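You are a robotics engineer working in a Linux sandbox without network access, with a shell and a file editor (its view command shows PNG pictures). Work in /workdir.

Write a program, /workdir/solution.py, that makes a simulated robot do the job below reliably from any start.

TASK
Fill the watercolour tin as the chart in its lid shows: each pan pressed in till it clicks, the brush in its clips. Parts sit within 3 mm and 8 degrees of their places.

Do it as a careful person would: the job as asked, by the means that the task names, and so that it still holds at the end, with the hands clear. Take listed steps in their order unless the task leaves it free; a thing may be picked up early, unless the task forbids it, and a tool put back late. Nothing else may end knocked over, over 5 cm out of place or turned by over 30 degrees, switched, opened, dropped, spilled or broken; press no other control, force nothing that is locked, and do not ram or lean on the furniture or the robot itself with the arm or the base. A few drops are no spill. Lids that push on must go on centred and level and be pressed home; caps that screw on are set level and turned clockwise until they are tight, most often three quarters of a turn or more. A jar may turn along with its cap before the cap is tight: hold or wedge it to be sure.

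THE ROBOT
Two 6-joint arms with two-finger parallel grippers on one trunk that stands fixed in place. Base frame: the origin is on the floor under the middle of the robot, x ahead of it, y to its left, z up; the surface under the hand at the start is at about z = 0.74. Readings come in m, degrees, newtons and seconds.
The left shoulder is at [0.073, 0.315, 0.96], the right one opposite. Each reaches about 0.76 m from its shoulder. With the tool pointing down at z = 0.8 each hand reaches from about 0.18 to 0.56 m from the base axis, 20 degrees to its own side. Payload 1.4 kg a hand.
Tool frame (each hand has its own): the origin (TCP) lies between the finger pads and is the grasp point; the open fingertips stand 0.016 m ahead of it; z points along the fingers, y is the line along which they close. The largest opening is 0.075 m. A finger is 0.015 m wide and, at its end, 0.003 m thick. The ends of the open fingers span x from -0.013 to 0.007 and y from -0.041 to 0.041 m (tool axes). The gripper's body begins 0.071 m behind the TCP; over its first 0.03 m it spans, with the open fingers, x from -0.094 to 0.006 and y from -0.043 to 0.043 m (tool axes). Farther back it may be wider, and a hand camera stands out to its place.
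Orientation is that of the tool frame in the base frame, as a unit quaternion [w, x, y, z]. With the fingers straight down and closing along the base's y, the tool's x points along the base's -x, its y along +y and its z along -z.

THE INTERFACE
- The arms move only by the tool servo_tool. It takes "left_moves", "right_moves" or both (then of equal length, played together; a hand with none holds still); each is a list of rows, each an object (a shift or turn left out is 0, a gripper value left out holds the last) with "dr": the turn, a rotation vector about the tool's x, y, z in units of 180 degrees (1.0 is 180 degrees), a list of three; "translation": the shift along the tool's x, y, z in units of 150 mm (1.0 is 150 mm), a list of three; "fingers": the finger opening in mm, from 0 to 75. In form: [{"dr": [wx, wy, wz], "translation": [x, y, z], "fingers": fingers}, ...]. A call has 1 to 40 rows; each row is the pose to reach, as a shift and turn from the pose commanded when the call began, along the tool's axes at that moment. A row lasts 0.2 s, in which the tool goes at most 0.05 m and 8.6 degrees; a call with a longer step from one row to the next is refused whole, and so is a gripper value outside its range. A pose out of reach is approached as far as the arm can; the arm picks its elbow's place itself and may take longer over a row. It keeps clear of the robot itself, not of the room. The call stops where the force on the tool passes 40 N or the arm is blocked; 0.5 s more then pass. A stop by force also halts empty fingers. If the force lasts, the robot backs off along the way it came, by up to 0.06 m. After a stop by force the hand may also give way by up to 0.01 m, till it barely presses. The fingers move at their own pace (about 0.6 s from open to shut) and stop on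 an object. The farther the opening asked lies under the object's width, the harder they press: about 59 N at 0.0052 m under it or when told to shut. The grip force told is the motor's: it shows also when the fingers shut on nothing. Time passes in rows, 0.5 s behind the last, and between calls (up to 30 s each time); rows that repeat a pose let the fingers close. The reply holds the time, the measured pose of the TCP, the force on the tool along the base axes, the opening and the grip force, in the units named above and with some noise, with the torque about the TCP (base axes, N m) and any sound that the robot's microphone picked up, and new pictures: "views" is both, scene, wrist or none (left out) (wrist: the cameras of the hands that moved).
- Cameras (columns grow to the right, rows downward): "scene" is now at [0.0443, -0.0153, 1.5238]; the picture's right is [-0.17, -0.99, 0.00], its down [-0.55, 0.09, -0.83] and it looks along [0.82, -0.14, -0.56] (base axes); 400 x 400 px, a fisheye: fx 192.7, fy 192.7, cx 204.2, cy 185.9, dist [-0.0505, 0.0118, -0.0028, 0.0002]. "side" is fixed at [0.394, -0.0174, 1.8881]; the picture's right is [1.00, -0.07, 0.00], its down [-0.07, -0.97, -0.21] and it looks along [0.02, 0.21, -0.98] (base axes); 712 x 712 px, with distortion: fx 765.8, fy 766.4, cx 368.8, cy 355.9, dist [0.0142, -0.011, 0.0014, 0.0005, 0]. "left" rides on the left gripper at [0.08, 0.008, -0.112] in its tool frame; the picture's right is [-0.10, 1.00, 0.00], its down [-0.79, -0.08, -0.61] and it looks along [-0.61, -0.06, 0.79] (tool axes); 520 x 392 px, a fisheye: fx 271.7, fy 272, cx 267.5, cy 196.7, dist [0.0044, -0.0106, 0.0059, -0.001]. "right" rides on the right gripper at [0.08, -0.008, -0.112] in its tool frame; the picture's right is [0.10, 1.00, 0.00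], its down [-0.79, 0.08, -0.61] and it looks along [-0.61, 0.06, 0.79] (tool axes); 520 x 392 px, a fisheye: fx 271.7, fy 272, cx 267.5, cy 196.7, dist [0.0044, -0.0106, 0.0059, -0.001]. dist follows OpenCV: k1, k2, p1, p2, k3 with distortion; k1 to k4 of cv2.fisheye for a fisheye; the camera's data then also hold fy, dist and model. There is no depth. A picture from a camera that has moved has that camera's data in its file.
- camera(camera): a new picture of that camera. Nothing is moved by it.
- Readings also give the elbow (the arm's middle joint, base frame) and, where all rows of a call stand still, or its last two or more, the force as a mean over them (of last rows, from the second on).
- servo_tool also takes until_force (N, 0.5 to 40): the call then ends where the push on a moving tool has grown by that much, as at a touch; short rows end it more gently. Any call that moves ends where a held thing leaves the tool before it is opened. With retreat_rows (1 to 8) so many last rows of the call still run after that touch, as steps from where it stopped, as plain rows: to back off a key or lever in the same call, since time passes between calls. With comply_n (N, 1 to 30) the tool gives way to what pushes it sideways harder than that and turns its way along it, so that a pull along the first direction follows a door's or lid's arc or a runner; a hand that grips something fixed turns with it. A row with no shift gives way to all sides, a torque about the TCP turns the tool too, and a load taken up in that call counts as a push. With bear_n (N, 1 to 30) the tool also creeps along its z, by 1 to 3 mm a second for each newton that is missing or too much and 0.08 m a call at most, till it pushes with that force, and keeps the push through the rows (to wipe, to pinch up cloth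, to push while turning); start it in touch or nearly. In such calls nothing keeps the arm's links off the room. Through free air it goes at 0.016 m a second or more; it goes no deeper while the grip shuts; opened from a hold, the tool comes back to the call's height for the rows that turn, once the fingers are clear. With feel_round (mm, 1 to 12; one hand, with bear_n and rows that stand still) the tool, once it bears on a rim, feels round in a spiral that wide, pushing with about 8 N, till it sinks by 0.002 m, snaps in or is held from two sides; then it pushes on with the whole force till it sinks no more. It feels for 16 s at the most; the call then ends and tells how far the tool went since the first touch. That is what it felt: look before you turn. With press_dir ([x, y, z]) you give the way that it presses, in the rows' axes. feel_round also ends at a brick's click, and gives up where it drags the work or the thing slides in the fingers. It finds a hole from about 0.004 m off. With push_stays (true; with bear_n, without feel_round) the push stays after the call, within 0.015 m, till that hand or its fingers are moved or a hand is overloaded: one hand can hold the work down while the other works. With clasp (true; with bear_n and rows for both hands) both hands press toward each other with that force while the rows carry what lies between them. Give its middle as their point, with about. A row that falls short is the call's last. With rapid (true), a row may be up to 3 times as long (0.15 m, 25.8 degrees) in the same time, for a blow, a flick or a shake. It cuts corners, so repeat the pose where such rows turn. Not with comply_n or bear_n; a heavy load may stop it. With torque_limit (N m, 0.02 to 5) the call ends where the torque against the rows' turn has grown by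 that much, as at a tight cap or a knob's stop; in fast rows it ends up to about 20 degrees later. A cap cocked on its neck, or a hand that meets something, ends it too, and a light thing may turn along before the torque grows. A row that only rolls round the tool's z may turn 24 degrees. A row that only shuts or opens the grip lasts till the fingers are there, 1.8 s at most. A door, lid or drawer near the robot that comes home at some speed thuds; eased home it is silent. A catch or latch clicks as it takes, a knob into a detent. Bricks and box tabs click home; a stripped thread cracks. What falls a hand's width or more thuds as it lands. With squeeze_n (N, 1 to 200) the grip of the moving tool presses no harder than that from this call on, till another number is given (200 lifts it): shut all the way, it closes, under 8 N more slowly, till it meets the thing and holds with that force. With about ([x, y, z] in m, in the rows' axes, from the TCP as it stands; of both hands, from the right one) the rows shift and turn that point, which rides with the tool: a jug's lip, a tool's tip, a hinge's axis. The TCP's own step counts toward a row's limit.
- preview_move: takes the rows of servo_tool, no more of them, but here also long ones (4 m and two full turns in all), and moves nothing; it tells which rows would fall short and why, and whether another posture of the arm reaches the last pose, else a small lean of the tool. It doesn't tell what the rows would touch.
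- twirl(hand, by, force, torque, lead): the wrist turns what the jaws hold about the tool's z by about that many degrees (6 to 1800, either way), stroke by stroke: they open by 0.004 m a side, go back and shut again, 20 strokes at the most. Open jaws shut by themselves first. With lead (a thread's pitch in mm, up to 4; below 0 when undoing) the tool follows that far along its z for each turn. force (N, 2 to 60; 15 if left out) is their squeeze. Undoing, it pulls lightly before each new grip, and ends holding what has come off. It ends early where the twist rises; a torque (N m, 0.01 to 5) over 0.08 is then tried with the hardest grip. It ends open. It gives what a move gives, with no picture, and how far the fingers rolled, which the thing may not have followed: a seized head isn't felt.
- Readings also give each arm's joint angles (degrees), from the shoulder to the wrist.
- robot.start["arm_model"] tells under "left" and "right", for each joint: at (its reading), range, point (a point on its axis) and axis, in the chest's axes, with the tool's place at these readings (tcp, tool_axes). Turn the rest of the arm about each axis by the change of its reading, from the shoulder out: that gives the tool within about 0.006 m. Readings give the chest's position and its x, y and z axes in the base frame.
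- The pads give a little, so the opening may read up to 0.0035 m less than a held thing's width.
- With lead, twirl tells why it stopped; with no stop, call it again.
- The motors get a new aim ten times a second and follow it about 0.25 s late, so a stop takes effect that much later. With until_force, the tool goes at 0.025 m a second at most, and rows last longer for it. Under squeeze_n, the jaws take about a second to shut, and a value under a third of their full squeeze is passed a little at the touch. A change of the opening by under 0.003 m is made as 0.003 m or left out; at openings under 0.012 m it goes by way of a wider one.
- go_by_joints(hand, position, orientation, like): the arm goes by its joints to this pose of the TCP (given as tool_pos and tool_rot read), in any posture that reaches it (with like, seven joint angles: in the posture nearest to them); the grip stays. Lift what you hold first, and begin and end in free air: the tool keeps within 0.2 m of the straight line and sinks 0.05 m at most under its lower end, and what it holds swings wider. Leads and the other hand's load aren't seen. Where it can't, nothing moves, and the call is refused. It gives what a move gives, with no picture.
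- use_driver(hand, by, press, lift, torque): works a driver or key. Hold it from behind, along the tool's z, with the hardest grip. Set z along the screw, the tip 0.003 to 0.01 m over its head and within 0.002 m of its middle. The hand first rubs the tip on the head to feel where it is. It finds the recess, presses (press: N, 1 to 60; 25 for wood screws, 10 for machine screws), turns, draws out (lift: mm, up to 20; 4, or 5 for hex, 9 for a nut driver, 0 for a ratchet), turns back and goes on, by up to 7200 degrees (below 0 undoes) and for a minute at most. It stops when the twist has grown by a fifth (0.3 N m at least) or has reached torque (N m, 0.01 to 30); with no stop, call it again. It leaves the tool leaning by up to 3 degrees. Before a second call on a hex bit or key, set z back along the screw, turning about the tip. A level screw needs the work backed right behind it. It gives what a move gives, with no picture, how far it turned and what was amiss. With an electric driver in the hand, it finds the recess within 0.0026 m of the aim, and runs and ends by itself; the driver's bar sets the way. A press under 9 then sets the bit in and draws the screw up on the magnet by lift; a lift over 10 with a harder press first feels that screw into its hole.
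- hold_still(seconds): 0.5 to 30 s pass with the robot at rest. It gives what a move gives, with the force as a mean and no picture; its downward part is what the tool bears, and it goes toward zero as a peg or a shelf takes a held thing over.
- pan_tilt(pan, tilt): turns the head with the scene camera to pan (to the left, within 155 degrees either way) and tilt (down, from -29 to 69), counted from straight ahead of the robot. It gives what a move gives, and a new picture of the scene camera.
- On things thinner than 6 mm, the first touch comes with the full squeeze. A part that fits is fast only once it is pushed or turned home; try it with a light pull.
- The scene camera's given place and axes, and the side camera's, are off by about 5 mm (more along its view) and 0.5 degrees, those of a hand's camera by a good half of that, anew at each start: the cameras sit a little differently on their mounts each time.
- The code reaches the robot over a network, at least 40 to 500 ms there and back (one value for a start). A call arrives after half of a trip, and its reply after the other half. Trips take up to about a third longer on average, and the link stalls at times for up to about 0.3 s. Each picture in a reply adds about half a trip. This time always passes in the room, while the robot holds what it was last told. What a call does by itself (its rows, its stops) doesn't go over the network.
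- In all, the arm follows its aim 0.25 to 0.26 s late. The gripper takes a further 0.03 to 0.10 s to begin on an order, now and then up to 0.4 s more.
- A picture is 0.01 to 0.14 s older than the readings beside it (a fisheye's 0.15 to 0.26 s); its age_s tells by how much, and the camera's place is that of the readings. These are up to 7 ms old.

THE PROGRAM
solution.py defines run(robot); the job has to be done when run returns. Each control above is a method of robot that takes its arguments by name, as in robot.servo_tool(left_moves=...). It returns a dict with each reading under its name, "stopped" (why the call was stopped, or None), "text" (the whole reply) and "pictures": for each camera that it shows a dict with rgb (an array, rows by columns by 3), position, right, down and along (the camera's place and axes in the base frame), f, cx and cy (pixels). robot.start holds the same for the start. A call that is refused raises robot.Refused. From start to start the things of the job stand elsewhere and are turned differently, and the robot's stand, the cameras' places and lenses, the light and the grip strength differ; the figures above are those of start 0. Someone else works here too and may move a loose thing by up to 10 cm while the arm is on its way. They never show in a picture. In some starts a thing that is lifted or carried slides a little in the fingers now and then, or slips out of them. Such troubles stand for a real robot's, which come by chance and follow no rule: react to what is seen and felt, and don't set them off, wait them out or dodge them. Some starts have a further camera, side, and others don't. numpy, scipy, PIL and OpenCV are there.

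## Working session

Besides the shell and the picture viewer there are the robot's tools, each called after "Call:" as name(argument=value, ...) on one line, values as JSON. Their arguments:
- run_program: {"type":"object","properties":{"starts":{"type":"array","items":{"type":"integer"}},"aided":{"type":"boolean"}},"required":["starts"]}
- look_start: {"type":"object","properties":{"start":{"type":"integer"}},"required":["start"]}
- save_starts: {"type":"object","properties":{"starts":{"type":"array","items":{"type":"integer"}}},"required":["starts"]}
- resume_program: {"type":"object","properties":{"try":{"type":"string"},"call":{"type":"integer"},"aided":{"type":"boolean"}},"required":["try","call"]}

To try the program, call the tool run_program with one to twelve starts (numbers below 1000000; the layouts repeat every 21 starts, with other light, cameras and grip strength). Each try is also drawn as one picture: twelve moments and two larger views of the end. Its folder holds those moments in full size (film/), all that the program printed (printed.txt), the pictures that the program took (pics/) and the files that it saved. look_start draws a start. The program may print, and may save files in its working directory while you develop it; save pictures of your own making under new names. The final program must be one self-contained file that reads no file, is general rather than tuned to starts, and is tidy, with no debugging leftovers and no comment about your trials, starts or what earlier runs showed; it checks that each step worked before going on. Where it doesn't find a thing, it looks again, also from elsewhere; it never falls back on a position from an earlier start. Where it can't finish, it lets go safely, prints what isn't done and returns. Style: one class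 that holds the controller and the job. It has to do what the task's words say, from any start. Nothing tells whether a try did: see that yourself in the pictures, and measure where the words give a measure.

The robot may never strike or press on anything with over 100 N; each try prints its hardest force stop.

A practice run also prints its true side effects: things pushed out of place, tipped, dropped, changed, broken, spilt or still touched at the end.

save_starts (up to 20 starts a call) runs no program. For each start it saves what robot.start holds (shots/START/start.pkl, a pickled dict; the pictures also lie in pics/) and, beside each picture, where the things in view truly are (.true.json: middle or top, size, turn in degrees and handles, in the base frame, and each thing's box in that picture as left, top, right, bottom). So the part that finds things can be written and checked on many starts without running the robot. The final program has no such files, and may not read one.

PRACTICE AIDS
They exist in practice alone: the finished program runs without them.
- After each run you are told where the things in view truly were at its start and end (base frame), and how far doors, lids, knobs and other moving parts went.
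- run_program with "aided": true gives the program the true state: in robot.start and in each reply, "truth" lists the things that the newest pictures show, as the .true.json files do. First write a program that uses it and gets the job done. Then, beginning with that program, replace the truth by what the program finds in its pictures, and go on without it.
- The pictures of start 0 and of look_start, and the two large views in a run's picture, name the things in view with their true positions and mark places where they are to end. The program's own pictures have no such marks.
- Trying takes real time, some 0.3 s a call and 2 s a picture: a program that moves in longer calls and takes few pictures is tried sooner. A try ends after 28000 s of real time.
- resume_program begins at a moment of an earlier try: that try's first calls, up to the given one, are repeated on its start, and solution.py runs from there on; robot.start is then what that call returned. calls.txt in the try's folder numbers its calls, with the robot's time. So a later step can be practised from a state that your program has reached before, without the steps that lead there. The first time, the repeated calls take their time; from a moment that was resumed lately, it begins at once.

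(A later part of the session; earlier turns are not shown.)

```bash
cd /workdir; sed -n 1,480p dev/p4.py
```

```text
from p3 import *


# ---------------------------------------------------------------- the job

BRUSH_SLOT = 8
GOALS = np.concatenate([WELLS, [CLIPS]])
PAN_TURNS, BRUSH_TURNS = spin(2, [0, np.pi]), spin(0, [0.0])
PAN_GRASPS = pinches((0, 90), np.arange(-30, 56, 5), 0.001)
DEEP_GRASPS = pinches((0, 90, 180, 270), np.arange(-70, 71, 7), -0.001)
# Grasps that are not square to the thing (turns about the tool's x and z), and what speaks against each.
SKEWS = np.array([(s * a, s * b, 3 + (a + b) / 5) for a, b in ((12, 0), (0, 12), (0, 24), (24, 0)) for s in (-1, 1)])
BRUSH_GRASPS = pinches((0, 180), np.arange(-15, 41, 5), -0.002)
PAN_POKES = pokes((0, 90), np.arange(-20, 31, 5), 0.006)
# Ways of setting a pan down (turns about its x and y), and what speaks against each.
POSTURES = np.array([(0, 0, 0), (90, 0, 14), (-90, 0, 14), (0, 90, 10), (0, -90, 10)]
                    + [(s * a * k, s * a * (1 - k), a / 15) for a in (20, 35) for s in (-1, 1) for k in (0, 1)])
TIN_PARTS = ([(shift((0, s * 0.0445, 0.0065)), np.array([0.103, 0.0015, 0.0065])) for s in (-1, 1)]
             + [(shift((s * 0.1015, 0, 0.0065)), np.array([0.0015, 0.046, 0.0065])) for s in (-1, 1)]
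             + [(shift((0, WELL_Y, 0.0045)), np.array([0.089, 0.0175, 0.0045]))])
HAND_BODY = hand_balls(0.04)[hand_balls(0.04)[:, 2] < -0.06]
SIGHT_LINE = np.linspace((0.075, 0, -0.105, 0.012), (0.012, 0, -0.003, 0.012), 8)
ROBOT_BODY = [(shift((0, 0, 0.5)), np.array([0.155, 1, 0.355])), (shift((0, 0, 1)), np.array([0.11, 1, 1]))]
# What is estimated: for each arm six joint offsets and a twist of its base, then the lid's angle, then the tin's x, y and heading.
ARM_STATE, LID_STATE = {"left": slice(0, 12), "right": slice(12, 24)}, 24
ARM_UNITS = np.array([DEG] * 9 + [0.001] * 3)
ARM_MEAN = ARM_UNITS * (0, 0.3, 0.3, 0, 0, 0, 0, -0.45, 0, 0, 0, 1.5)
ARM_SPREAD = ARM_UNITS * (0.55, 0.4, 0.5, 1.8, 1.6, 1.8, 0.3, 0.3, 0.05, 12, 8, 1.5)
ARM_NOISE = np.diag([0.2 * DEG] * 3 + [0.0006] * 3 + [0.1 * DEG]) ** 2


def tin_pose(state):
    return shift(state[..., -3:] * (1, 1, 0) + TABLE * UP) @ spin(2, state[..., -1])


def nearest_turn(pose, turns, other):
    """Of the poses in which a thing looks the same, the one turned most like the other."""
    options = pose @ turns
    return options[(options[:, :3, :3] * other[:3, :3]).sum((1, 2)).argmax()]


def certainty(costs):
    """By how much the best paint explains a colour better than the next one."""
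    return np.diff(np.sort(costs), axis=-1)[..., 0]


def new_pan(pose):
    return SimpleNamespace(half=PAN, turns=PAN_TURNS, pose=pose, sightings=[], past=np.zeros(WHITE), tries=0, flat=False)


def beside(sighting, point):
    """How far the line of sight to a sighting passes by a point."""
    return norm(np.cross(point - place(sighting.pose), unit(place(sighting.pose) - place(sighting.view.pose))))


def squared(grasps):
    """Grasps as they are once the shut fingers have turned the thing square to them and centred it."""
    closing = grasps[:, :3, 1]
    axis = np.sign(closing) * (np.abs(closing) == np.abs(closing).max(1, keepdims=True))
    angle = np.arccos(np.minimum((closing * axis).sum(1, keepdims=True), 1))
    grasps = twist(np.hstack([angle * unit(np.cross(closing, axis)), 0 * axis])) @ grasps
    return frame(grasps[:, :3, :3], place(grasps) * (axis == 0))


def width(thing, grasp):
    return round(2 * thing.half @ np.abs(grasp[:3, 1]), 3)


class Job:
    """Moves the arms, keeps track of the things on the table and fills the tin."""

    def __init__(self, robot):
        self.robot, self.reply = robot, robot.start
        self.base = {hand: shift(np.add(robot.start["chest position"], at)) for hand, at in SHOULDER.items()}
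        self.mount, self.aim, self.drag = dict(CAMERA_MOUNT), {}, {hand: np.zeros(6) for hand in SHOULDER}
        self.state = np.r_[ARM_MEAN, ARM_MEAN, 0, 0, 0, 0]
        self.doubt = np.diag(np.r_[ARM_SPREAD, ARM_SPREAD, 0.1 * DEG, 1, 1, 1]) ** 2
        self.hand, self.load, self.slot, self.pressed, self.failed = None, None, None, None, False
        self.edge, self.cabinet, self.chart = WORK_AREA[1, 0], -1.0, np.zeros((len(WELLS), WHITE))
        self.pans, self.brush, self.rests, self.lookouts, self.misses = [], None, [], [], []
        self.seated, self.clicked = set(), set()
        self.tries, self.pokes = np.zeros(len(GOALS), int), np.zeros(len(GOALS), int)

    # ------------------------------------------------------------ where the arms are

    @property
    def tin(self):
        return tin_pose(self.state)

    @property
    def boxes(self):
        return tin_boxes(self.tin, self.state[LID_STATE])

    def joints(self, hand):
        """The joint angles, sharpened by the tool's position and corrected for the joints' play."""
        q = (np.delete(self.reply[hand + "_joint angles"], 2) - JOINT_ZERO) * JOINT_SIGN[hand] * DEG
        slopes = jacobian(self.base[hand], q)
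        off = self.reply[hand + "_tool_pos"] - place(forward(self.base[hand], q))
        q += slopes.T @ np.linalg.solve(slopes @ slopes.T + np.eye(3) / 16, off)
        return q - PLAY * np.clip((self.aim.get(hand, q) - q) / DEAD_BAND, -1, 1)

    def tool(self, hand, q=None, state=None):
        """Where the tool truly is at joint angles q."""
        x = (self.state if state is None else state)[..., ARM_STATE[hand]]
        return forward(self.base[hand] @ twist(x[..., 6:]), (self.joints(hand) if q is None else q) + x[..., :6])

    def reach(self, hand, poses):
        """The joint angles that truly bring the tool to the poses."""
        x = self.state[ARM_STATE[hand]]
        return backward(self.base[hand] @ twist(x[6:]), poses) - x[:6]

    def learn(self, residuals, noise, gate=np.inf):
        """Improve the estimate of the arms and the tin by one Kalman step, unless the residuals are implausible."""
        r = residuals(self.state + 1e-6 * np.eye(len(self.state) + 1, len(self.state), -1))
        slopes = (r[1:] - r[0]).T / 1e-6
        weight = np.linalg.inv(slopes @ self.doubt @ slopes.T + noise)
        if r[0] @ weight @ r[0] > gate:
            return False
        gain = self.doubt @ slopes.T @ weight
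        self.state = self.state - gain @ r[0]
        self.doubt = self.doubt - gain @ slopes @ self.doubt
        self.doubt = (self.doubt + self.doubt.T) / 2
        return True

    # ------------------------------------------------------------ moving

    def anchor(self, hand):
        """Command the pose that the hand has, so that its aim is known."""
        self.aim[hand] = self.joints(hand)
        pose = forward(self.base[hand], self.aim[hand])
        self.reply = self.robot.go_by_joints(
            hand=hand, position=place(pose).tolist(), like=list(self.reply[hand + "_joint angles"]),
            orientation=np.roll(Rotation.from_matrix(pose[:3, :3]).as_quat(), 1).tolist())

    def play(self, aims, fingers=None, views="none"):
        """Send the working arm through a list of aims for its joints, in rows as short as need be."""
        hand, path = self.hand, [self.aim[self.hand]]
        for aim in np.clip(aims, JOINT_LOW, JOINT_HIGH):
            poses = forward(self.base[hand], np.linspace(path[-1], aim, 9))
            steps = untwist(inverse(poses[:-1]) @ poses[1:])
            count = int(8 * max(norm(steps[:, 3:]).max() / 0.044, norm(steps[:, :3]).max() / (7.7 * DEG))) + 1
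            path += list(np.linspace(path[-1], aim, count + 1)[1:])
        while len(path) > 1:
            part, path = np.array(path[:41]), path[40:]
            poses = forward(self.base[hand], part)
            rows = [{"dr": (x[:3] / np.pi).tolist(), "translation": (x[3:] / 0.15).tolist()}
                    for x in untwist(inverse(poses[0]) @ poses[1:])]
            if fingers is not None:
                rows[0]["fingers"] = float(min(1000 * fingers, 75))
            self.reply = self.robot.servo_tool(**{hand + "_moves": rows}, views=views)
            self.aim[hand] = part[-1]
            self.listen()
            if self.reply["stopped"] or "out of reach" in self.reply["text"]:
                del self.aim[hand]
                self.aim[hand] = self.joints(hand)
                raise RuntimeError(self.reply["stopped"] or "the arm fell short of its pose")

    def listen(self):
        """A click means that the pan being pressed has gone home, a pop that one near the hand has sprung loose."""
        heard = str(self.reply.get("heard"))
        if self.pressed and ("snap" in heard or "click" in heard):
            self.seat(self.pressed)
        if "pop" in heard:
            for slot in self.seated - {BRUSH_SLOT}:
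                if norm(place(self.tin @ WELLS[slot]) - place(self.tool(self.hand))) < 0.042:
                    self.unseat(slot)

    def grip(self, opening):
        self.play([self.aim[self.hand]], opening)

    def lifted(self, q):
        """The joint angles raised till the hand and its load clear everything on and around the table."""
        balls = hand_balls(0.05)
        lowest = (apply(self.tool(self.hand, q), balls[:, :3])[:, 2] - balls[:, 3]).min()
        return rise(q, max(SAFE_HEIGHT + (0.012 if self.load else 0) - lowest, 0))

    def follow(self, path, fingers=None):
        """Move through joint angles, each joint's aim leading it by as much as it lags."""
        q = self.joints(self.hand)
        lead, aims = self.aim[self.hand] - q, []
        for before, after in zip([q] + path, path):
            lead = np.where(np.abs(after - before) > 0.2 * DEG, np.choose(after > before, usual_lag(after)), lead)
            aims.append(after + lead)
        self.play(aims + aims[-1:], fingers)

    def climb(self, q):
        """The way from joint angles straight up to a safe height."""
        return list(np.linspace(q, self.lifted(q), 5))

    def travel(self, q, fingers=None):
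        """Go up, across and straight down to joint angles; the fingers move only once the hand is up."""
        up, down = self.climb(self.joints(self.hand)), self.climb(q)[::-1]
        across = [self.lifted(between) for between in np.linspace(up[-1], down[0], 6)[1:-1]]
        if np.abs(up[-1] - up[0]).max() > DEG:
            self.follow(up[1:])
        self.follow((across if np.abs(up[-1] - down[0]).max() > 3 * DEG else []) + down, fingers)

    def use(self, hand):
        """Make this the working hand, after putting the other one out of the way."""
        if self.hand not in (hand, None):
            self.travel(np.array([42 if self.hand == "left" else -42, 5, 12, -17, 0, 0]) * DEG)
        if hand not in (self.hand, None):
            self.anchor(hand)
        self.hand = hand

    def lead(self, q, forwards, share=1.0):
        """How far the aims must lead the joints to turn them one way, or a share of that."""
        lag = usual_lag(q)
        return lag.mean(0) + share * (np.choose(forwards, lag) + self.drag[self.hand] * (forwards == (RUN_UP > 0)) - lag.mean(0))

    def holding(self):
        """The aims, eased so that no joint is about to slip."""
        q = self.joints(self.hand)
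        return np.clip(self.aim[self.hand], q + self.lead(q, False, 0.55), q + self.lead(q, True, 0.55))

    def settle(self, goal):
        """Move the joints finely. Those of the wrist stick and slip, so they always end with the same short run."""
        q = self.joints(self.hand)
        moving, start = np.abs(goal - q) > FINEST_STEP, goal - RUN_UP
        first, last = start > q, np.where(RUN_UP, RUN_UP > 0, goal > q)
        there, end = start + self.lead(q, first), goal + self.lead(q, last)
        count = min(3 + int(np.abs(start - q)[moving].max(initial=0) / (0.5 * DEG)), 12)
        aims = [*np.linspace(q + self.lead(q, first, 0.7), there, count), there,
                *np.linspace(start + self.lead(q, last), end, 5), end, end, goal + self.lead(q, last, 0.55)]
        self.play(np.where(moving, aims, self.holding()))
        missed = np.clip(goal - self.joints(self.hand), -0.4 * DEG, 0.4 * DEG)
        self.drag[self.hand] += 0.25 * moving * (RUN_UP != 0) * (missed - 0.3 * self.drag[self.hand])

    def sunk(self, q, held, level):
        """The joint angles with the shoulder alone turned till a frame that rides with the tool is at a level."""
        q = q.copy()
        for _ in range(2):
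            heights = (self.tool(self.hand, q + np.outer((0, 1e-4), np.eye(6)[1])) @ held)[:, 2, 3]
            q[1] += (level - heights[0]) * 1e-4 / (heights[1] - heights[0])
        return q

    def line_up(self, target, held, hover, slack):
        """Hover over the target so that a frame that rides with the tool is centred on it after sinking 4 mm.

        The swing and the elbow cannot be set finely, so the other joints make up for their small errors.
        """
        hand, fine = self.hand, [1, 3, 4, 5]
        gate = shift((hover - 0.004) * UP) @ target
        ideal = self.reach(hand, gate @ inverse(held))
        if leeway(ideal) < -DEG:
            raise RuntimeError("the place has gone out of reach")

        def errors(q):
            poses = self.tool(hand, q) @ held
            return np.concatenate([place(poses) - place(gate), untwist(poses @ inverse(gate))[..., 2:3]], -1)

        for attempt in range(8):
            q = self.joints(hand)
            miss = errors(self.sunk(q, held, gate[2, 3]))
            if norm(miss * (1, 1, 0, 0.03)) < slack * (1 + attempt / 8) and abs(errors(q)[2] - 0.0045) < 0.0015 + slack:
                return
            goal = np.where(np.abs(ideal - q) > DEG * np.array([0.45, 0, 1.8 / np.cos(q[2] - 14 * DEG), 0, 0, 0]), ideal, q)
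            for _ in range(3):
                near = errors(goal + np.vstack([np.zeros(6), 1e-5 * np.eye(6)[fine]]))
                goal[fine] -= np.linalg.solve((near[1:] - near[0]).T / 1e-5, near[0])
            self.settle(self.sunk(goal, held, gate[2, 3] + 0.0045))

    def sink(self, target, held):
        """Lower a frame that rides with the tool to the target's level, by the shoulder alone."""
        shoulder = np.arange(6) == 1
        for attempt in range(5):
            q, aim = self.joints(self.hand), self.aim[self.hand]
            way = self.sunk(q, held, target[2, 3] + 0.0005) - q
            if way[1] < (0.17 if attempt else 0.08) * DEG:
                return
            start, end = aim if attempt else q + self.lead(q, True, 0.7), q + way + self.lead(q, True)
            aims = np.linspace(start, np.maximum(end, start + 0.17 * DEG), 3 + min(int(way[1] / (0.1 * DEG)), 10))
            self.play(np.where(shoulder, [*aims, aims[-1]], self.holding()))

    def press(self, forces):
        """Press straight down, harder and harder till the pan clicks, and ease off."""
        rest, q = self.aim[self.hand], self.joints(self.hand)
        push = -jacobian(self.base[self.hand], q)[2] / STIFFNESS
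        most = ((10.3 * DEG - (rest - q) * np.sign(push)) / (np.abs(push) + 1e-9)).min()
        for force in np.unique(np.minimum(forces, most)):
            if self.slot not in self.seated:
                self.play(np.linspace(self.aim[self.hand], rest + force * push, 5)[[1, 2, 3, 4, 4]])
        self.play(np.linspace(self.aim[self.hand], self.joints(self.hand), 7)[1:])

    # ------------------------------------------------------------ looking

    def view(self):
        """A picture from the working hand, with the hand and its load masked."""
        hand = self.hand
        self.play([self.aim[hand]], views="wrist")
        view = make_view(self.reply["pictures"][hand], self.tool(hand) @ self.mount[hand])
        view.gap = self.reply[hand + "_finger_gap"]
        cover_hand(view, self.mount[hand], view.gap)
        classify(view)
        if self.load:
            self.check_load()
            self.track_load(view)
        return view

    def head_view(self):
        self.reply = self.robot.pan_tilt(pan=0, tilt=62)
        picture = self.reply["pictures"]["scene"]
        axes = Rotation.from_matrix(np.array([picture["right"], picture["down"], picture["along"]]).T)
        view = make_view(picture, frame(axes.as_matrix(), picture["position"]))
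        classify(view)
        return view

    def look_at(self, point, roll=0.0, lean=0):
        """A view of a point from a safe height, the hand leaning outwards and rolling only as far as it must."""
        point = np.array([point[0], point[1], TABLE + 0.01])
        away = point - place(self.base[self.hand])
        rolls, leans = grid([np.clip(roll / DEG, -105, 105), 0, 50, -50, 100, -100], np.arange(lean, 66, 3)).T * DEG
        poses = (shift(point) @ spin(2, np.arctan2(away[1], away[0])) @ spin(1, -leans) @ spin(2, rolls)
                 @ DOWN @ shift(np.outer(-0.14 / np.cos(leans), UP)))
        q = self.reach(self.hand, poses)
        fine = (leeway(q) > 6 * DEG) & (clearance(poses, hand_balls(0.075), ROBOT_BODY).min(1) > 0.02)
        if not fine.any():
            raise RuntimeError("there is no way to look at that place")
        lid, half = self.boxes[1]
        blocked = hidden(point, place(poses @ self.mount[self.hand]), [(lid, half + 0.008)])
        best = np.where(fine, leans + 0.2 * np.abs(rolls - roll) + blocked, np.inf).argmin()
        self.travel(self.lifted(q[best]), None if self.load else 0.075)
        return self.view()

    def find_mount(self):
        """Measure where the working hand's camera sits, from its view of the fingers against the table."""
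        side, best = 1 if self.hand == "left" else -1, 0.5
        for spot in ((0.36, 0.36 * side), (0.36, 0.22 * side), (0.42, 0.42 * side)):
            views = [self.look_at(spot, lean=10)]
            self.play([self.aim[self.hand]] * 4, 0.02)
            mount, share = fit_mount(views + [self.view()], CAMERA_MOUNT[self.hand])
            if share > best:
                self.mount[self.hand], best = mount, share
            if share > 0.75:
                return

    def loosen_tin(self, distance, pose=None):
        """Allow for the tin having moved about this far, or having gone to a new pose."""
        self.doubt[-4:, -4:] += np.diag([min(3 * distance, 0.03) * self.tries.any(), distance, distance, 10 * distance]) ** 2
        if pose is not None:
            self.state[-3:] = pose[0, 3], pose[1, 3], np.arctan2(pose[1, 0], pose[0, 0])

    def see_tin(self, view, search=False):
        """The tin's pose as the view has it, or None. What the view shows also calibrates the arm and reads the chart."""
        fit = track_tin(view, self.tin, self.state[LID_STATE])
        if search or (fit.shown > 110 and not fit.good):
            fits = [fit] + [track_tin(view, guess, self.state[LID_STATE]) for guess in search_tin(view, self.edge)]
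            fit = max(fits, key=lambda fit: fit.count * fit.sure)
        if not fit.good or (search and not fit.sure):
            return None
        hand, q, seen = self.hand, self.joints(self.hand), inverse(view.pose) @ fit.pose
        noise = 4 * np.linalg.inv(fit.stiffness) + ARM_NOISE

        def residuals(state):
            off = untwist(inverse(self.tool(hand, q, state) @ self.mount[hand] @ seen) @ tin_pose(state))
            return np.concatenate([off, state[..., LID_STATE, None] - fit.lid], -1)

        if not self.learn(residuals, noise, 27):
            if not fit.sure:
                return None
            self.loosen_tin(0.03, fit.pose)
            if not self.learn(residuals, noise, 50):
                self.doubt[ARM_STATE[hand], ARM_STATE[hand]] += np.diag(0.2 * ARM_SPREAD) ** 2
                return None
        view.pose = self.tool(hand) @ self.mount[hand]
        tin = self.tin @ twist(-ARM_NOISE[:6] @ np.linalg.solve(noise, residuals(self.state)))
        if unit(place(view.pose) - place(tin @ CARD)) @ (tin @ CARD)[:3, 2] > 0.3 and not self.tries.any():
            self.chart += paint_costs(view, tin @ SQUARES)
        return tin

    def find_tin(self):
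        """Look for the tin around its last place, then wherever the head sees something like it."""
        for choice, roll in ((None, 0), (0, 60), (None, -60), (1, 0), (2, 0), (0, 0), (None, 90), (None, -90)):
            if choice is not None:
                self.use_head(choice)
            if self.see_tin(self.look_at(place(self.tin), roll * DEG), True) is not None:
                return
        raise RuntimeError("the tin is not to be found")

    def use_head(self, choice=0):
        """Get the hands out of the way and look for the tin and the table's far edge with the head."""
        hand = self.hand
        self.use(None)
        view = self.head_view()
        self.edge = far_edge(view)
        self.cabinet = cabinet_end(view, self.edge)
        self.loosen_tin(0.03, search_tin(view, self.edge)[choice])
        self.use(hand)

    def on_table(self, points):
        return (points[:, 0] > self.edge - 0.42) & (points[:, 0] < self.edge) & (np.abs(points[:, 1]) < 0.6)

    def in_tin(self, points):
        return (np.abs(apply(inverse(self.tin), points)[:, :2]) < (0.104, 0.047)).all(1)

    def masked(self, view, inside):
        """A copy of the view for finding things inside the tin or beside it, with the rest of the tin masked."""
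        view, (tray, lid) = copy(view), self.boxes
        view.free, view.ground, view.sought, view.wells = view.free.copy(), WOOD, range(WOOD), []
        cover_boxes(view, [lid] + (self.seated_boxes() if inside else [tray]))
        if inside:
            empty = [slot for slot in range(len(WELLS)) if slot not in self.seated]
            view.ground, view.sought = WHITE, [self.colours()[slot] for slot in empty if self.tries[slot]]
            view.wells = shift(0.001 * UP) @ self.tin @ WELLS[empty]
        return view

    def seated_boxes(self):
        return [(self.tin @ GOALS[slot], BRUSH if slot == BRUSH_SLOT else PAN) for slot in self.seated]

    def take_stock(self, view, around=None):
        """Note the pans and the brush that the view shows, or just those around a point, and forget what has gone."""
        def wanted(points):
            return self.on_table(points) & (True if around is None else norm(points - around) < 0.13)

        self.see_tin(view)
        table, tray = self.masked(view, False), self.masked(view, True)
        fit = find_brush(tray, wanted) if BRUSH_SLOT not in self.seated else None
        if fit:
            self.note_brush(fit.pose, norm(place(fit.pose) - place(view.pose)))
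        brush = [(self.brush.pose, BRUSH)] if self.brush else []
        cover_boxes(table, brush)
        cover_boxes(tray, brush + [(self.tin @ pose, half) for pose, half in TIN_PARTS[:4]])
        sightings = find_pans(table, lambda points: wanted(points) & ~self.in_tin(points))
        sightings += find_pans(tray, lambda points: wanted(points) & self.in_tin(points))
        unseen = [pan for pan in self.pans if pan is not self.load]
        for sighting in sightings:
            same = [pan for pan in unseen if beside(sighting, place(pan.pose)) < 0.011
                    and norm(place(pan.pose) - place(sighting.pose)) < 0.025]
            if not same:
                same = [new_pan(sighting.pose)]
                self.pans += same
            unseen = [pan for pan in unseen if pan is not same[0]]
            self.note(same[0], sighting)
        for pan in unseen:
            if wanted(place(pan.pose)[None])[0] and norm(place(pan.pose) - place(view.pose)) < 0.31:
                twin = any(norm(place(pan.pose) - place(other.pose)) < 0.014 for other in self.pans if other is not pan)
                if twin or not self.measure(pan, view):
                    self.forget(pan)

    def note_brush(self, pose, distance):
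        """Keep the closest sighting of the brush, and where the rests are if it lies on them."""
        if not self.brush or distance < self.brush.distance or norm(place(pose) - place(self.brush.pose)) > 0.02:
            self.brush = SimpleNamespace(half=BRUSH, turns=BRUSH_TURNS, pose=pose, distance=distance, tries=0)
            if not self.tries[BRUSH_SLOT] and pose[2, 3] > TABLE + 0.016:
                self.rests = [(pose @ shift((x, 0, -0.01)), np.array([0.004, 0.009, 0.01])) for x in (-0.033, 0.033)]

    def note(self, pan, sighting):
        """Add a sighting to what is known of a pan, which rests at one of a few levels."""
        if pan.flat and resting(sighting.pose)[2] > DEG:
            sighting = judge_pans(sighting.view, refit_pan(sighting.view, resting(sighting.pose)[0])[None])[0]
        pan.sightings = pan.sightings[-6:] + [sighting]
        pose, sightings = fuse(pan.sightings)
        pan.pose, pan.colour = nearest_turn(pose, PAN_TURNS, pan.pose), pan.past + sum(s.colour for s in sightings)
        eye = place(sighting.view.pose)
        line = unit(place(sightings[-1].pose) - eye)
        point = eye + line * (line @ (place(pose) - eye))
        bottom, tilted = underside(frame(pose[:3, :3], point)), resting(pose)[2] > DEG
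        if self.in_tin(point[None])[0]:
            on_others = any(norm(place(other) - point) < 0.022 for other, _ in self.seated_boxes())
            level = np.clip(bottom, 0.005 if tilted else 0.006, 0.017 if on_others else 0.006 if tilted else 0.008)
        else:
            level = min(0, BOARD, key=lambda level: abs(level - bottom) + pan.flat * level)
        pan.pose[:3, 3] = point + (0.7 if tilted else 0.9) * line * (level - bottom) / line[2]
        for slot in set(range(len(WELLS))) - self.seated:
            if self.in_well(pan, slot):
                well = nearest_turn(self.tin @ WELLS[slot], PAN_TURNS, pan.pose)
                limit = np.array([0, 0, 5 * DEG, 0.0015, 0.0015, 0])
                pan.pose = shift(0.002 * UP) @ well @ twist(np.clip(untwist(inverse(well) @ pan.pose), -limit, limit))

    def forget(self, thing):
        self.pans = [pan for pan in self.pans if pan is not thing]
        if thing is self.brush:
            self.brush = None

    def measure(self, thing, view):
        """Bring a thing's pose up to date from a close view, unless that is blocked. Tells whether it is still there."""
        at = place(thing.pose)
        inside = self.in_tin(at[None])[0]
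        view = self.masked(view, inside)
        if in_sight(view, project(view, apply(thing.pose, CORNERS * thing.half * 0.7))).mean() < 0.5:
```

```bash
cd /workdir; sed -n 480,970p dev/p4.py
```

```text
        if in_sight(view, project(view, apply(thing.pose, CORNERS * thing.half * 0.7))).mean() < 0.5:
            return True
        if thing is self.brush:
            fit = track_brush(view, thing.pose, (1e-5, 1e-5, 0.1, 0.006, 0.006, 0.006))
            thing.pose = fit.pose
            return fit.sides > 25
        starts = [thing.pose]
        if thing.sightings and not inside and not thing.flat:
            line = at - place(thing.sightings[-1].view.pose)
            starts = [shift(line * (level - underside(thing.pose)) / line[2]) @ thing.pose for level in (0, BOARD)]
        sightings = [judge_pans(view, refit_pan(view, start, lift=0.0003)[None])[0] for start in starts]
        if certainty(thing.colour) > 2.5:
            sightings = [s for s in sightings if s.straight > 0.35 and s.misfit < 0.45]
        else:
            sightings = [s for s in sightings if is_pan(s)]
        sightings += find_pans(view, lambda points: norm(points - at) < 0.02)
        sightings = [s for s in sightings if beside(s, at) < 0.012 and s.colour[thing.colour.argmin()] < 5]
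        if not sightings:
            return False
        costs = [s.cost + 0.3 * (turn_between(s.pose, thing.pose) > 15 * DEG)
                 for s in judge_pans(view, np.array([s.pose for s in sightings]))]
        sighting = sightings[np.argmin(costs)]
        sighting.colour *= 0.4
        self.note(thing, sighting)
        return True

    def lose(self, thing, near, why):
        """Give up what is known of a thing, so that it is looked for anew."""
        self.forget(thing)
        self.plan_search(near)
        raise RuntimeError(why)

    def check_load(self):
        """Make sure that the fingers still hold their load; if it has turned in them, it needs another grasp."""
        load, gap = self.load, self.reply[self.hand + "_finger_gap"]
        if gap < 0.004:
            self.load = None
            self.misses.append(load.tool)
            self.lose(load, place(self.tool(self.hand)), "the fingers do not hold the thing")
        load.precise &= abs(gap + 0.0015 - width(load, inverse(load.held))) < 0.0035

    def track_load(self, view):
        """See how the load sits in the fingers, and mask it."""
        load, tool = self.load, self.tool(self.hand)
        guess, across = tool @ load.grasped, np.abs(load.grasped[1, :3]) > 0.7
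        spread = np.r_[np.where(across, 0.03 if load is self.brush else 0.01, 0.004), np.where(across, 0.0004, 0.0012)]
        if load is self.brush:
            fit = track_brush(view, guess, spread * (0.01, 1, 1, 2, 1, 1))
            if fit.sides > 14:
                load.held = inverse(tool) @ fit.pose
        elif unit(place(view.pose) - place(guess)) @ guess[:3, 2] > 0.25:
            fit = track_paint(view, guess, load.colour.argmin(), spread)
            if fit.count > 7:
                load.held = inverse(tool) @ fit.pose
        cover(view, apply(inverse(view.pose) @ tool @ load.held, CORNERS * (load.half + 0.002)), 1)

    # ------------------------------------------------------------ planning

    def obstacles(self, but):
        """Everything that the hand must not touch on its way to a thing, as boxes."""
        room = [(shift((0.5, 0, TABLE - 0.103)), np.array([1, 1, 0.1])),
                (shift((self.edge + 0.195, self.cabinet + 1, 0)), np.array([0.2, 1, CABINET_TOP]))]
        tin = [(self.tin @ pose, half) for pose, half in TIN_PARTS] + self.boxes[1:]
        loose = [(thing.pose, thing.half) for thing in self.pans + [self.brush] if thing and thing is not but]
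        return ROBOT_BODY + room + tin + self.seated_boxes() + self.rests + loose

    def rate(self, hand, thing, poses, grasps, extra=0.0, pressing=False):
        """The cost of each grasp (last axis) at each pose of a thing: the lower, the more room and the better the view."""
        tools = poses[..., None, :, :] @ grasps
        q = self.reach(hand, tools)
        slant = np.arccos(np.clip(tools[..., 2, :3] @ (0.55, 0, -0.835), -1, 1)) / DEG
        cost = extra + 3 * np.exp(-np.abs(leeway(q)) / (5 * DEG)) + 2 * np.exp((JOINT_LOW[2] - q[..., 2]) / (10 * DEG))
        lowest = tools[..., 2, 3] + (tools[..., 2, :3] @ HAND_BODY[:, :3].T - HAND_BODY[:, 3]).min(-1)
        fine = (leeway(q) > 3 * DEG) & (lowest > TABLE + 0.003) & (np.abs(tools[..., 2, 1]) < 0.45)
        cost = np.where(fine, cost + (np.maximum(slant - 35, 0) / 20) ** 2 + 8 * tools[..., 2, 1] ** 2, np.inf)
        cost[cost > np.sort(cost, None)[:300][-1]] = np.inf
        boxes, lid = self.obstacles(thing), self.boxes[1:]
        widths = np.array([width(thing, grasp) for grasp in grasps])
        for size in np.unique(widths):
            these = np.isfinite(cost) & (widths == size)
            balls = hand_balls(size + 0.012)
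            path = self.tool(hand, rise(q[these][:, None], np.array([0, 0.012, 0.03, 0.055, 0.085, 0.12])))
            room = clearance(path, balls, boxes).min(1)
            fingers, body = room[:, balls[:, 2] > -0.06].min(1), room[:, balls[:, 2] <= -0.06].min(1)
            body = np.minimum(body, clearance(path, balls, lid).min((1, 2)))
            cost[these] += np.where((fingers > -0.001) & (body > 0.001),
                                    3 * np.exp(-fingers / 0.002) + 8 * np.exp(-body / 0.005), np.inf)
            if pressing:
                shut = clearance(shift(-0.003 * UP) @ path[:, 0], hand_balls(size - 0.002), self.seated_boxes())
                cost[these] += np.exp(-shut.min(1) / 0.0015)
        these = np.isfinite(cost)
        above = self.tool(hand, rise(q[these][:, None], np.array([0.008, 0.03])))
        cost[these] += 2.5 * (clearance(above, SIGHT_LINE, lid).min(2) < 0).sum(1)
        if pressing:
            lead = -18 * jacobian(self.base[hand], q[these])[:, 2] / STIFFNESS
            free = clearance(forward(self.base[hand], q[these] + lead), hand_balls(0.03), ROBOT_BODY).min(1) > 0
            cost[these] += np.where(free, norm(lead[:, 3:] / (6 * DEG)) ** 2 + (lead[:, 1] / (7 * DEG)) ** 4, np.inf)
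        return cost

    def handy(self, thing):
        """Whether a thing lies so plainly that it can be gripped precisely enough to go straight to its slot."""
        return thing is self.brush or (thing.pose[2, 2] > np.cos(DEG) and not self.in_tin(place(thing.pose)[None])[0])

    def grasps(self, thing, plain, skewed=False):
        """The grasps for a thing, in its own frame, and what speaks against each."""
        if thing is self.brush:
            grasps, extra = BRUSH_GRASPS, np.zeros(len(BRUSH_GRASPS))
        elif plain or self.in_tin(place(thing.pose)[None])[0] and thing.pose[2, 2] > 0.9:
            grasps, extra = PAN_GRASPS, 3 * np.abs(PAN_GRASPS[:, 0, 1])
        else:
            axis = np.abs(thing.pose[2, :3]).argmax()
            up, across = np.eye(3)[axis] * np.sign(thing.pose[2, axis]), np.eye(3)[axis - 1]
            grasps = frame(np.stack([across, np.cross(up, across), up], 1)) @ DEEP_GRASPS
            extra = np.zeros(len(grasps))
        if skewed:
            turns, skews = frame(grasps[:, :3, :3]), spin(0, SKEWS[:, :1] * DEG) @ spin(2, SKEWS[:, 1:2] * DEG)
            return (turns @ skews @ inverse(turns) @ grasps).reshape(-1, 4, 4), (extra + SKEWS[:, 2:]).ravel()
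        return grasps, extra

    def stops(self, thing, goal):
        """Poses on the free table where a thing can be set down, and the cost of taking it from each to its goal."""
        spots = grid(self.edge - np.array([0.33, 0.295]), np.arange(-0.3, 0.31, 0.05), [TABLE + thing.half[2]])
        room = clearance(shift(spots + 0.02 * UP), np.zeros((1, 4)), self.obstacles(thing)[4:])[:, 0]
        stops = (shift(spots[room > thing.half.max() + 0.02])[:, None] @ spin(2, np.arange(0, 360, 30) * DEG)).reshape(-1, 4, 4)
        grasps, extra = self.grasps(thing, True)
        onward = np.full(len(stops), 30.0)
        for hand in self.base:
            put = self.rate(hand, thing, goal @ thing.turns, grasps, extra, True).min(0)
            best = np.argsort(put)[:2]
            onward = np.minimum(onward, self.rate(hand, thing, stops[:, None] @ thing.turns, grasps[best], put[best]).min((1, 2)))
        return stops, onward

    def offers(self, thing):
        """For each hand the grasps of a thing where it lies, with their costs; skewed ones only if there is need."""
        offers = []
        for skewed in (False, True):
            grasps, extra = self.grasps(thing, self.handy(thing), skewed)
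            poses = thing.pose @ thing.turns
            for miss in self.misses:
                off = untwist(inverse(miss) @ poses[:, None] @ grasps)
                extra = extra + 4 * np.exp(-(norm(off[..., :3]) / (20 * DEG)) ** 2 - (norm(off[..., 3:]) / 0.03) ** 2)
            for hand in self.base:
                take = self.rate(hand, thing, poses, grasps, extra + 0.3 * (hand != self.hand))
                offers.append((hand, thing.turns[take.argmin(0)] @ grasps, take.min(0), self.handy(thing) and not skewed))
            if min(take.min() for _, _, take, _ in offers) < 8:
                break
        return offers

    def plan(self, thing):
        """The best hand, grasp and pose to set the thing at: in its slot, or on the table to be taken anew from there.

        If the thing is in the hand already, only the pose is left to choose.
        """
        goal, plans = shift(0.003 * UP) @ self.tin @ GOALS[self.slot], []
        offers = [(self.hand, inverse(thing.held)[None], np.zeros(1), thing.precise)] if self.load else self.offers(thing)

        def consider(hand, grasps, poses, cost, **details):
            *where, which = np.unravel_index(cost.argmin(), cost.shape)
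            plans.append(SimpleNamespace(cost=cost.min(), hand=hand, grasp=grasps[which], pose=poses[tuple(where)], **details))

        for hand, grasps, take, precise in offers:
            poses = goal @ thing.turns
            cost = self.rate(hand, thing, poses, squared(grasps), take + 60 * (not precise), True)
            consider(hand, grasps, poses, cost, final=True, precise=precise)
        if min(plan.cost for plan in plans) > 8:
            stops, onward = self.stops(thing, goal)
            postures = POSTURES[:1 if thing is self.brush else None]
            leans = spin(0, postures[:, 0] * DEG) @ spin(1, postures[:, 1] * DEG)
            leans[:, 2, 3] = np.abs(leans[:, 2, :3]) @ thing.half - thing.half[2] + 0.0015
            poses = stops[:, None, None] @ leans[:, None] @ thing.turns
            for hand, grasps, take, precise in offers if len(stops) else []:
                best = np.argsort(take)[:16]
                extra = 4 + onward[:, None, None, None] + postures[:, 2, None, None] + take[best]
                cost = self.rate(hand, thing, poses, squared(grasps[best]), extra)
                consider(hand, grasps[best], poses, cost, final=False, precise=precise)
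        plan = min(plans, key=lambda plan: plan.cost)
        if not np.isfinite(plan.cost):
            raise RuntimeError("there is no way to take the thing to its place")
        return plan

    def colours(self):
        """The paint that the chart shows for each well."""
        return linear_sum_assignment(self.chart)[1]

    def assign(self):
        """The loose thing for each slot that is still empty, as far as it is known."""
        colours = list(self.colours())
        left = [paint for paint in range(WHITE) if paint not in [colours[slot] for slot in self.seated - {BRUSH_SLOT}]]
        costs = np.array([pan.colour - pan.colour.min() for pan in self.pans]).reshape(-1, WHITE)
        merits = np.array([3 + 0.2 * min(certainty(pan.colour), 25) - 0.2 * pan.tries for pan in self.pans])
        gains = merits[:, None] - costs[:, left] + 0.1 * np.isin(left, colours)
        pairs = [(i, left[k]) for i, k in zip(*linear_sum_assignment(np.maximum(gains, 0), True)) if gains[i, k] > 0]
        known = [paint for i, paint in pairs if certainty(costs[i]) > 2.5]
        no_doubt = not self.lookouts or all(paint in known or paint in colours for paint in left)
        things = {colours.index(paint): self.pans[i] for i, paint in pairs if paint in colours and (paint in known or no_doubt)}
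        if self.brush and BRUSH_SLOT not in self.seated:
            things[BRUSH_SLOT] = self.brush
        return things

    # ------------------------------------------------------------ the steps of the job

    def prepare(self):
        """Calibrate the cameras and the arms on the tin, read its chart and look over the table."""
        for hand in self.base:
            side = 1 if hand == "left" else -1
            reference = backward(self.base[hand], shift((0.44, 0.3 * side, 0.79)) @ DOWN)
            self.learn(lambda state: place(self.tool(hand, reference, state)) - (0.44, 0.3 * side, 0.792), 0.0025 ** 2 * np.eye(3))
            self.use(hand)
            self.find_mount()
        self.use_head()
        for hand in reversed(self.base):
            self.use(hand)
            self.find_tin()
            for roll, lean, along in ((75, 0, 0.04), (0, 28, 0), (-75, 0, -0.04)):
                self.see_tin(self.look_at(place(self.tin @ shift((along, 0, 0))), roll * DEG, lean))
            for x, y in ((0.1, 0.13), (0.24, 0.13), (0.24, 0.29), (0.1, 0.29)):
                self.take_stock(self.look_at((self.edge - x, y if hand == "left" else -y)))
        for roll, along in grid((-100, -50, 0, 50, 100), (-0.05, 0.05)):
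            if np.sort(self.chart, 1)[:, 1].min() > 7:
                break
            self.use("left" if self.tin[1, 3] > 0 else "right")
            self.see_tin(self.look_at(place(self.tin @ shift((along, 0.03, 0))), roll * DEG))
        self.plan_search(place(self.tin))

    def plan_search(self, near):
        """List the places to look at for a missing thing, the nearest first."""
        places = grid(self.edge - np.array([0.08, 0.21, 0.34]), np.arange(-0.4, 0.41, 0.16), (0, 80, -80))
        self.lookouts = sorted(places, key=lambda at: norm(at[:2] - near[:2]) + 0.15 * (at[2] != 0))

    def inspect(self, thing):
        """Look at a thing again, from where it would be taken. Gives the thing for the slot, or None if that is full."""
        hand, grasps, take, _ = min(self.offers(thing), key=lambda offer: offer[2].min())
        roll = self.reach(hand, thing.pose @ grasps[take.argmin()])[5]
        if not np.isfinite(take.min()):
            hand, roll = "left" if thing.pose[1, 3] > 0 else "right", (self.tries[self.slot] % 3 - 1) * 70 * DEG
        self.use(hand)
        view = self.look_at(place(thing.pose), roll)
        if thing is self.brush and self.tries[BRUSH_SLOT] > 1 and self.in_clips(view):
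            return self.seat(thing)
        self.take_stock(view, place(thing.pose))
        found = self.assign().get(self.slot)
        if not found or norm(place(found.pose) - place(thing.pose)) > 0.05:
            raise RuntimeError("the thing is not where it was, or has another colour")
        return found

    def handle(self, thing):
        """Do with the thing for the present slot what its state calls for."""
        thing.tries += 1
        if thing is not self.brush and self.in_well(thing, self.slot):
            if self.pokes[self.slot] < 1 + (self.slot in self.clicked):
                return self.poke(thing)
            if self.slot in self.clicked:
                return self.seat(thing)
        thing = self.inspect(thing)
        if thing:
            self.fetch(thing)

    def approach(self, thing, plan):
        """Bring the open fingers down around a thing, measuring it on the way. Tells whether the plan has held good."""
        self.use(plan.hand)
        planned, held = thing.pose, inverse(plan.grasp)
        self.travel(rise(self.reach(self.hand, planned @ plan.grasp), 0.035), width(thing, plan.grasp) + 0.012)
        above = np.abs(planned[2, :3]) @ thing.half + planned[2, 3] - apply(planned @ plan.grasp, [0.016 * UP])[0, 2]
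        for hover, slack in ((min(above, 0.018) + 0.006, 0.002), (0.004, 0.001)):
            if not self.measure(thing, self.view()):
                self.lose(thing, place(planned), "the thing is not where it was")
            change = untwist(inverse(planned) @ thing.pose)
            if norm(change[:3]) > 12 * DEG or norm(change[3:]) > 0.012 or leeway(self.reach(self.hand, thing.pose @ plan.grasp)) < 0:
                return False
            self.line_up(thing.pose, held, hover, slack)
        for attempt in range(2):
            if attempt:
                self.line_up(thing.pose, held, 0.004, 0.001)
            self.sink(thing.pose, held)
            height = (self.tool(self.hand) @ held)[2, 3] - thing.pose[2, 3]
            thing.precise = plan.precise and self.handy(thing) and -0.002 < height < 0.003
            if -0.002 < height < 0.003:
                break
        if height > 0.005:
            self.misses.append(thing.pose @ plan.grasp)
        return height <= 0.005

    def fetch(self, thing):
        """Take a thing into the fingers."""
        for _ in range(3):
            plan = self.plan(thing)
            if self.approach(thing, plan):
                break
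        else:
            raise RuntimeError("the thing lies otherwise than it seemed")
        thing.tool = self.tool(self.hand)
        self.pressed = thing if thing is not self.brush and self.in_well(thing, self.slot) else None
        self.grip(0)
        thing.held = thing.grasped = inverse(squared((inverse(thing.pose) @ thing.tool)[None])[0])
        self.load, self.pressed, thing.attempts, thing.flat, self.pokes[self.slot] = thing, None, 0, False, 0
        if self.slot in self.seated:
            return self.let_go()
        self.clicked.discard(self.slot)
        self.check_load()

    def deliver(self):
        """Carry the load to its slot and press it home, or set it down on the table for another grasp."""
        thing = self.load
        thing.attempts += 1
        thing.precise &= thing.attempts < 3
        plan = self.plan(thing)
        view = self.look_at(place(plan.pose), self.reach(self.hand, plan.pose @ plan.grasp)[5])
        self.loosen_tin(0.001)
        if not plan.final:
            self.take_stock(view, place(plan.pose))
        elif self.see_tin(view) is None:
            self.find_tin()
        plan = self.plan(thing)
        self.travel(rise(self.reach(self.hand, plan.pose @ plan.grasp), 0.03))
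        if plan.final:
            self.insert(thing, plan.pose)
        else:
            self.line_up(plan.pose, thing.held, 0.008, 0.003)
            self.sink(shift(-0.001 * UP) @ plan.pose, thing.held)
            thing.flat = True
        self.let_go()

    def insert(self, thing, pose):
        """Lower the load into its slot and press on it.

        If it catches on an edge, try a little nearer to the camera and a little farther, as distance is seen least well.
        """
        self.lower(thing, pose, ((0.016, 0.0015), (0.0085, 0.0008), (0.0085, 0.0007)))
        for offset in (-0.002, 0.002, None):
            self.check_load()
            self.press((6, 11) if thing is self.brush else (8, 14, 19))
            fingers_first = apply(inverse(thing.held), FINGERTIP)[:, 2].min() < -0.001
            if thing is self.brush or self.slot in self.seated or fingers_first or offset is None:
                return
            self.follow(list(rise(self.joints(self.hand), np.array([0.004, 0.008, 0.012]))))
            self.lower(thing, pose, ((0.0085, 0.0008), (0.0085, 0.0007)), offset)

    def lower(self, thing, pose, hovers, offset=0.0):
        """Line the hand up over the slot, looking again at each height, and lower it."""
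        for hover, slack in hovers:
            tin = self.see_tin(self.view())
            goal = nearest_turn((self.tin if tin is None else tin) @ GOALS[self.slot], thing.turns, pose)
            if norm(place(goal) - place(pose)) > 0.012:
                raise RuntimeError("the tin has moved")
            goal = shift(offset * unit(self.tool(self.hand)[:3, 0] * (1, 1, 0))) @ goal
            self.line_up(goal, thing.held, hover, slack)
        self.pressed = None if thing is self.brush else thing
        self.sink(goal, thing.held)

    def in_well(self, pan, slot):
        """Whether a pan lies in or on a well."""
        off = untwist(inverse(nearest_turn(self.tin @ WELLS[slot], PAN_TURNS, pan.pose)) @ pan.pose)
        return norm(off[3:5]) < 0.0065 and abs(off[5]) < 0.008 and norm(off[:2]) < 35 * DEG and abs(off[2]) < 12 * DEG

    def in_clips(self, view):
        """Whether the view shows the brush in its clips, centred and the right way round."""
        tin = self.see_tin(view)
        if tin is None:
            return False
        fit = track_brush(view, tin @ CLIPS, (1e-5, 1e-5, 0.03, 0.01, 0.003, 0.0002))
        return fit.sides > 35 and fit.ends == 2 and norm(place(fit.pose) - place(tin @ CLIPS)) < 0.002

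    def poke(self, pan):
        """Press a pan that lies in its well home with the fingertips."""
        self.pokes[self.slot] += 1
        poses = self.tin @ WELLS[self.slot] @ PAN_TURNS
        costs = np.array([self.rate(hand, pan, poses, PAN_POKES, 2.0 * (hand != self.hand), True) for hand in self.base])
        which, turn, tool = np.unravel_index(costs.argmin(), costs.shape)
        if not np.isfinite(costs.min()):
            raise RuntimeError("there is no way to press the pan home")
        self.use(list(self.base)[which])
        pan.held = inverse(PAN_POKES[tool])
        self.travel(rise(self.reach(self.hand, poses[turn] @ PAN_POKES[tool]), 0.03), 0.012)
        self.lower(pan, poses[turn], ((0.012, 0.002), (0.008, 0.0012)))
        self.press((8, 14, 19, 24))
        self.review(pan)

    def seat(self, thing):
        """Count the thing in the present slot as done. Work on a pan may have upset the brush, if that is in."""
        if BRUSH_SLOT in self.seated:
            self.seated.remove(BRUSH_SLOT)
            self.note_brush(self.tin @ CLIPS, np.inf)
        self.seated.add(self.slot)
        self.clicked.add(self.slot)
        self.forget(thing)

    def unseat(self, slot):
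        """Count a pan that had clicked home as loose again."""
        self.seated.remove(slot)
        self.pokes[slot] = 0
        pan = new_pan(self.tin @ WELLS[slot])
        pan.colour = pan.past = 8.0 * (np.arange(WHITE) != self.colours()[slot])
        self.pans.append(pan)

    def let_go(self):
        """Open the fingers and see how the load lies then."""
        thing, self.load = self.load, None
        thing.pose = resting(self.tool(self.hand) @ thing.held)[0]
        self.grip(self.reply[self.hand + "_finger_gap"] + 0.009)
        self.review(thing)

    def review(self, thing):
        """Measure a thing anew after touching it, unless it has clicked home."""
        self.pressed = None
        if self.slot in self.seated:
            return
        self.plan_search(place(thing.pose))
        if thing is self.brush:
            thing.distance = np.inf
        else:
            thing.sightings, thing.past = [], np.minimum(thing.colour - thing.colour.min(), 8)
        view = self.look_at(place(thing.pose), self.joints(self.hand)[5])
        if thing is self.brush and self.in_clips(view):
            self.seat(thing)
        else:
            self.take_stock(view, place(thing.pose))

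    def recover(self):
        """After a failed step: lift the hand, settle its aim and see whether it still has its load."""
        self.pressed = None
        if self.load and self.slot in self.seated:
            self.let_go()
        self.follow(self.climb(self.joints(self.hand)))
        self.anchor(self.hand)
        if self.load:
            self.check_load()

    def advance(self):
        """Do the next piece of work. Tells whether there was any."""
        empty = [slot for slot in range(len(GOALS)) if slot not in self.seated and self.tries[slot] < 16]
        things = self.assign()
        ready = [slot for slot in empty if slot in things and (slot != BRUSH_SLOT or len(empty) == 1 or not self.lookouts)]

        def urgency(slot):
            at = place(things[slot].pose)
            far_side = at[1] * (1 if self.hand == "right" else -1) > 0
            return self.tries[slot] // 4, slot == BRUSH_SLOT, not self.in_tin(at[None])[0], slot != self.slot, far_side

        if self.load:
            self.deliver()
        elif ready:
            self.slot = min(ready, key=urgency)
            self.tries[self.slot] += 1
            self.plan_search(place(things[self.slot].pose))
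            self.handle(things[self.slot])
        elif empty and self.lookouts:
            x, y, roll = self.lookouts.pop(0)
            if abs(y) > 0.1:
                self.use("left" if y > 0 else "right")
            self.take_stock(self.look_at((x, y), roll * DEG))
        else:
            return False
        return True

    def attempt(self, step, *arguments):
        """Take a step, first recovering if the last one failed. Gives its result, or True if it fails."""
        try:
            if self.failed and self.hand:
                self.recover()
            self.failed = False
            return step(*arguments)
        except (RuntimeError, ValueError, self.robot.Refused) as trouble:
            print("A step failed:", trouble)
            self.failed = True
            return True

    def set_aside(self):
        """Put the load down on the table."""
        if self.load:
            self.load.attempts = 3
            self.deliver()

    def run(self):
        for _ in range(3):
            if not self.attempt(self.prepare):
                break
        for _ in range(0 if self.failed else 150):
            if not self.attempt(self.advance):
                break
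        for step in (self.set_aside, lambda: self.use(None)):
            if self.attempt(step):
                self.attempt(step)
        names = [NAMES[paint] + " pan" for paint in self.colours()] + ["brush"]
        missing = [name for slot, name in enumerate(names) if slot not in self.seated]
        print("Not in place: " + ", ".join(missing) if missing else "The tin is filled.")


def run(robot):
    Job(robot).run()
```

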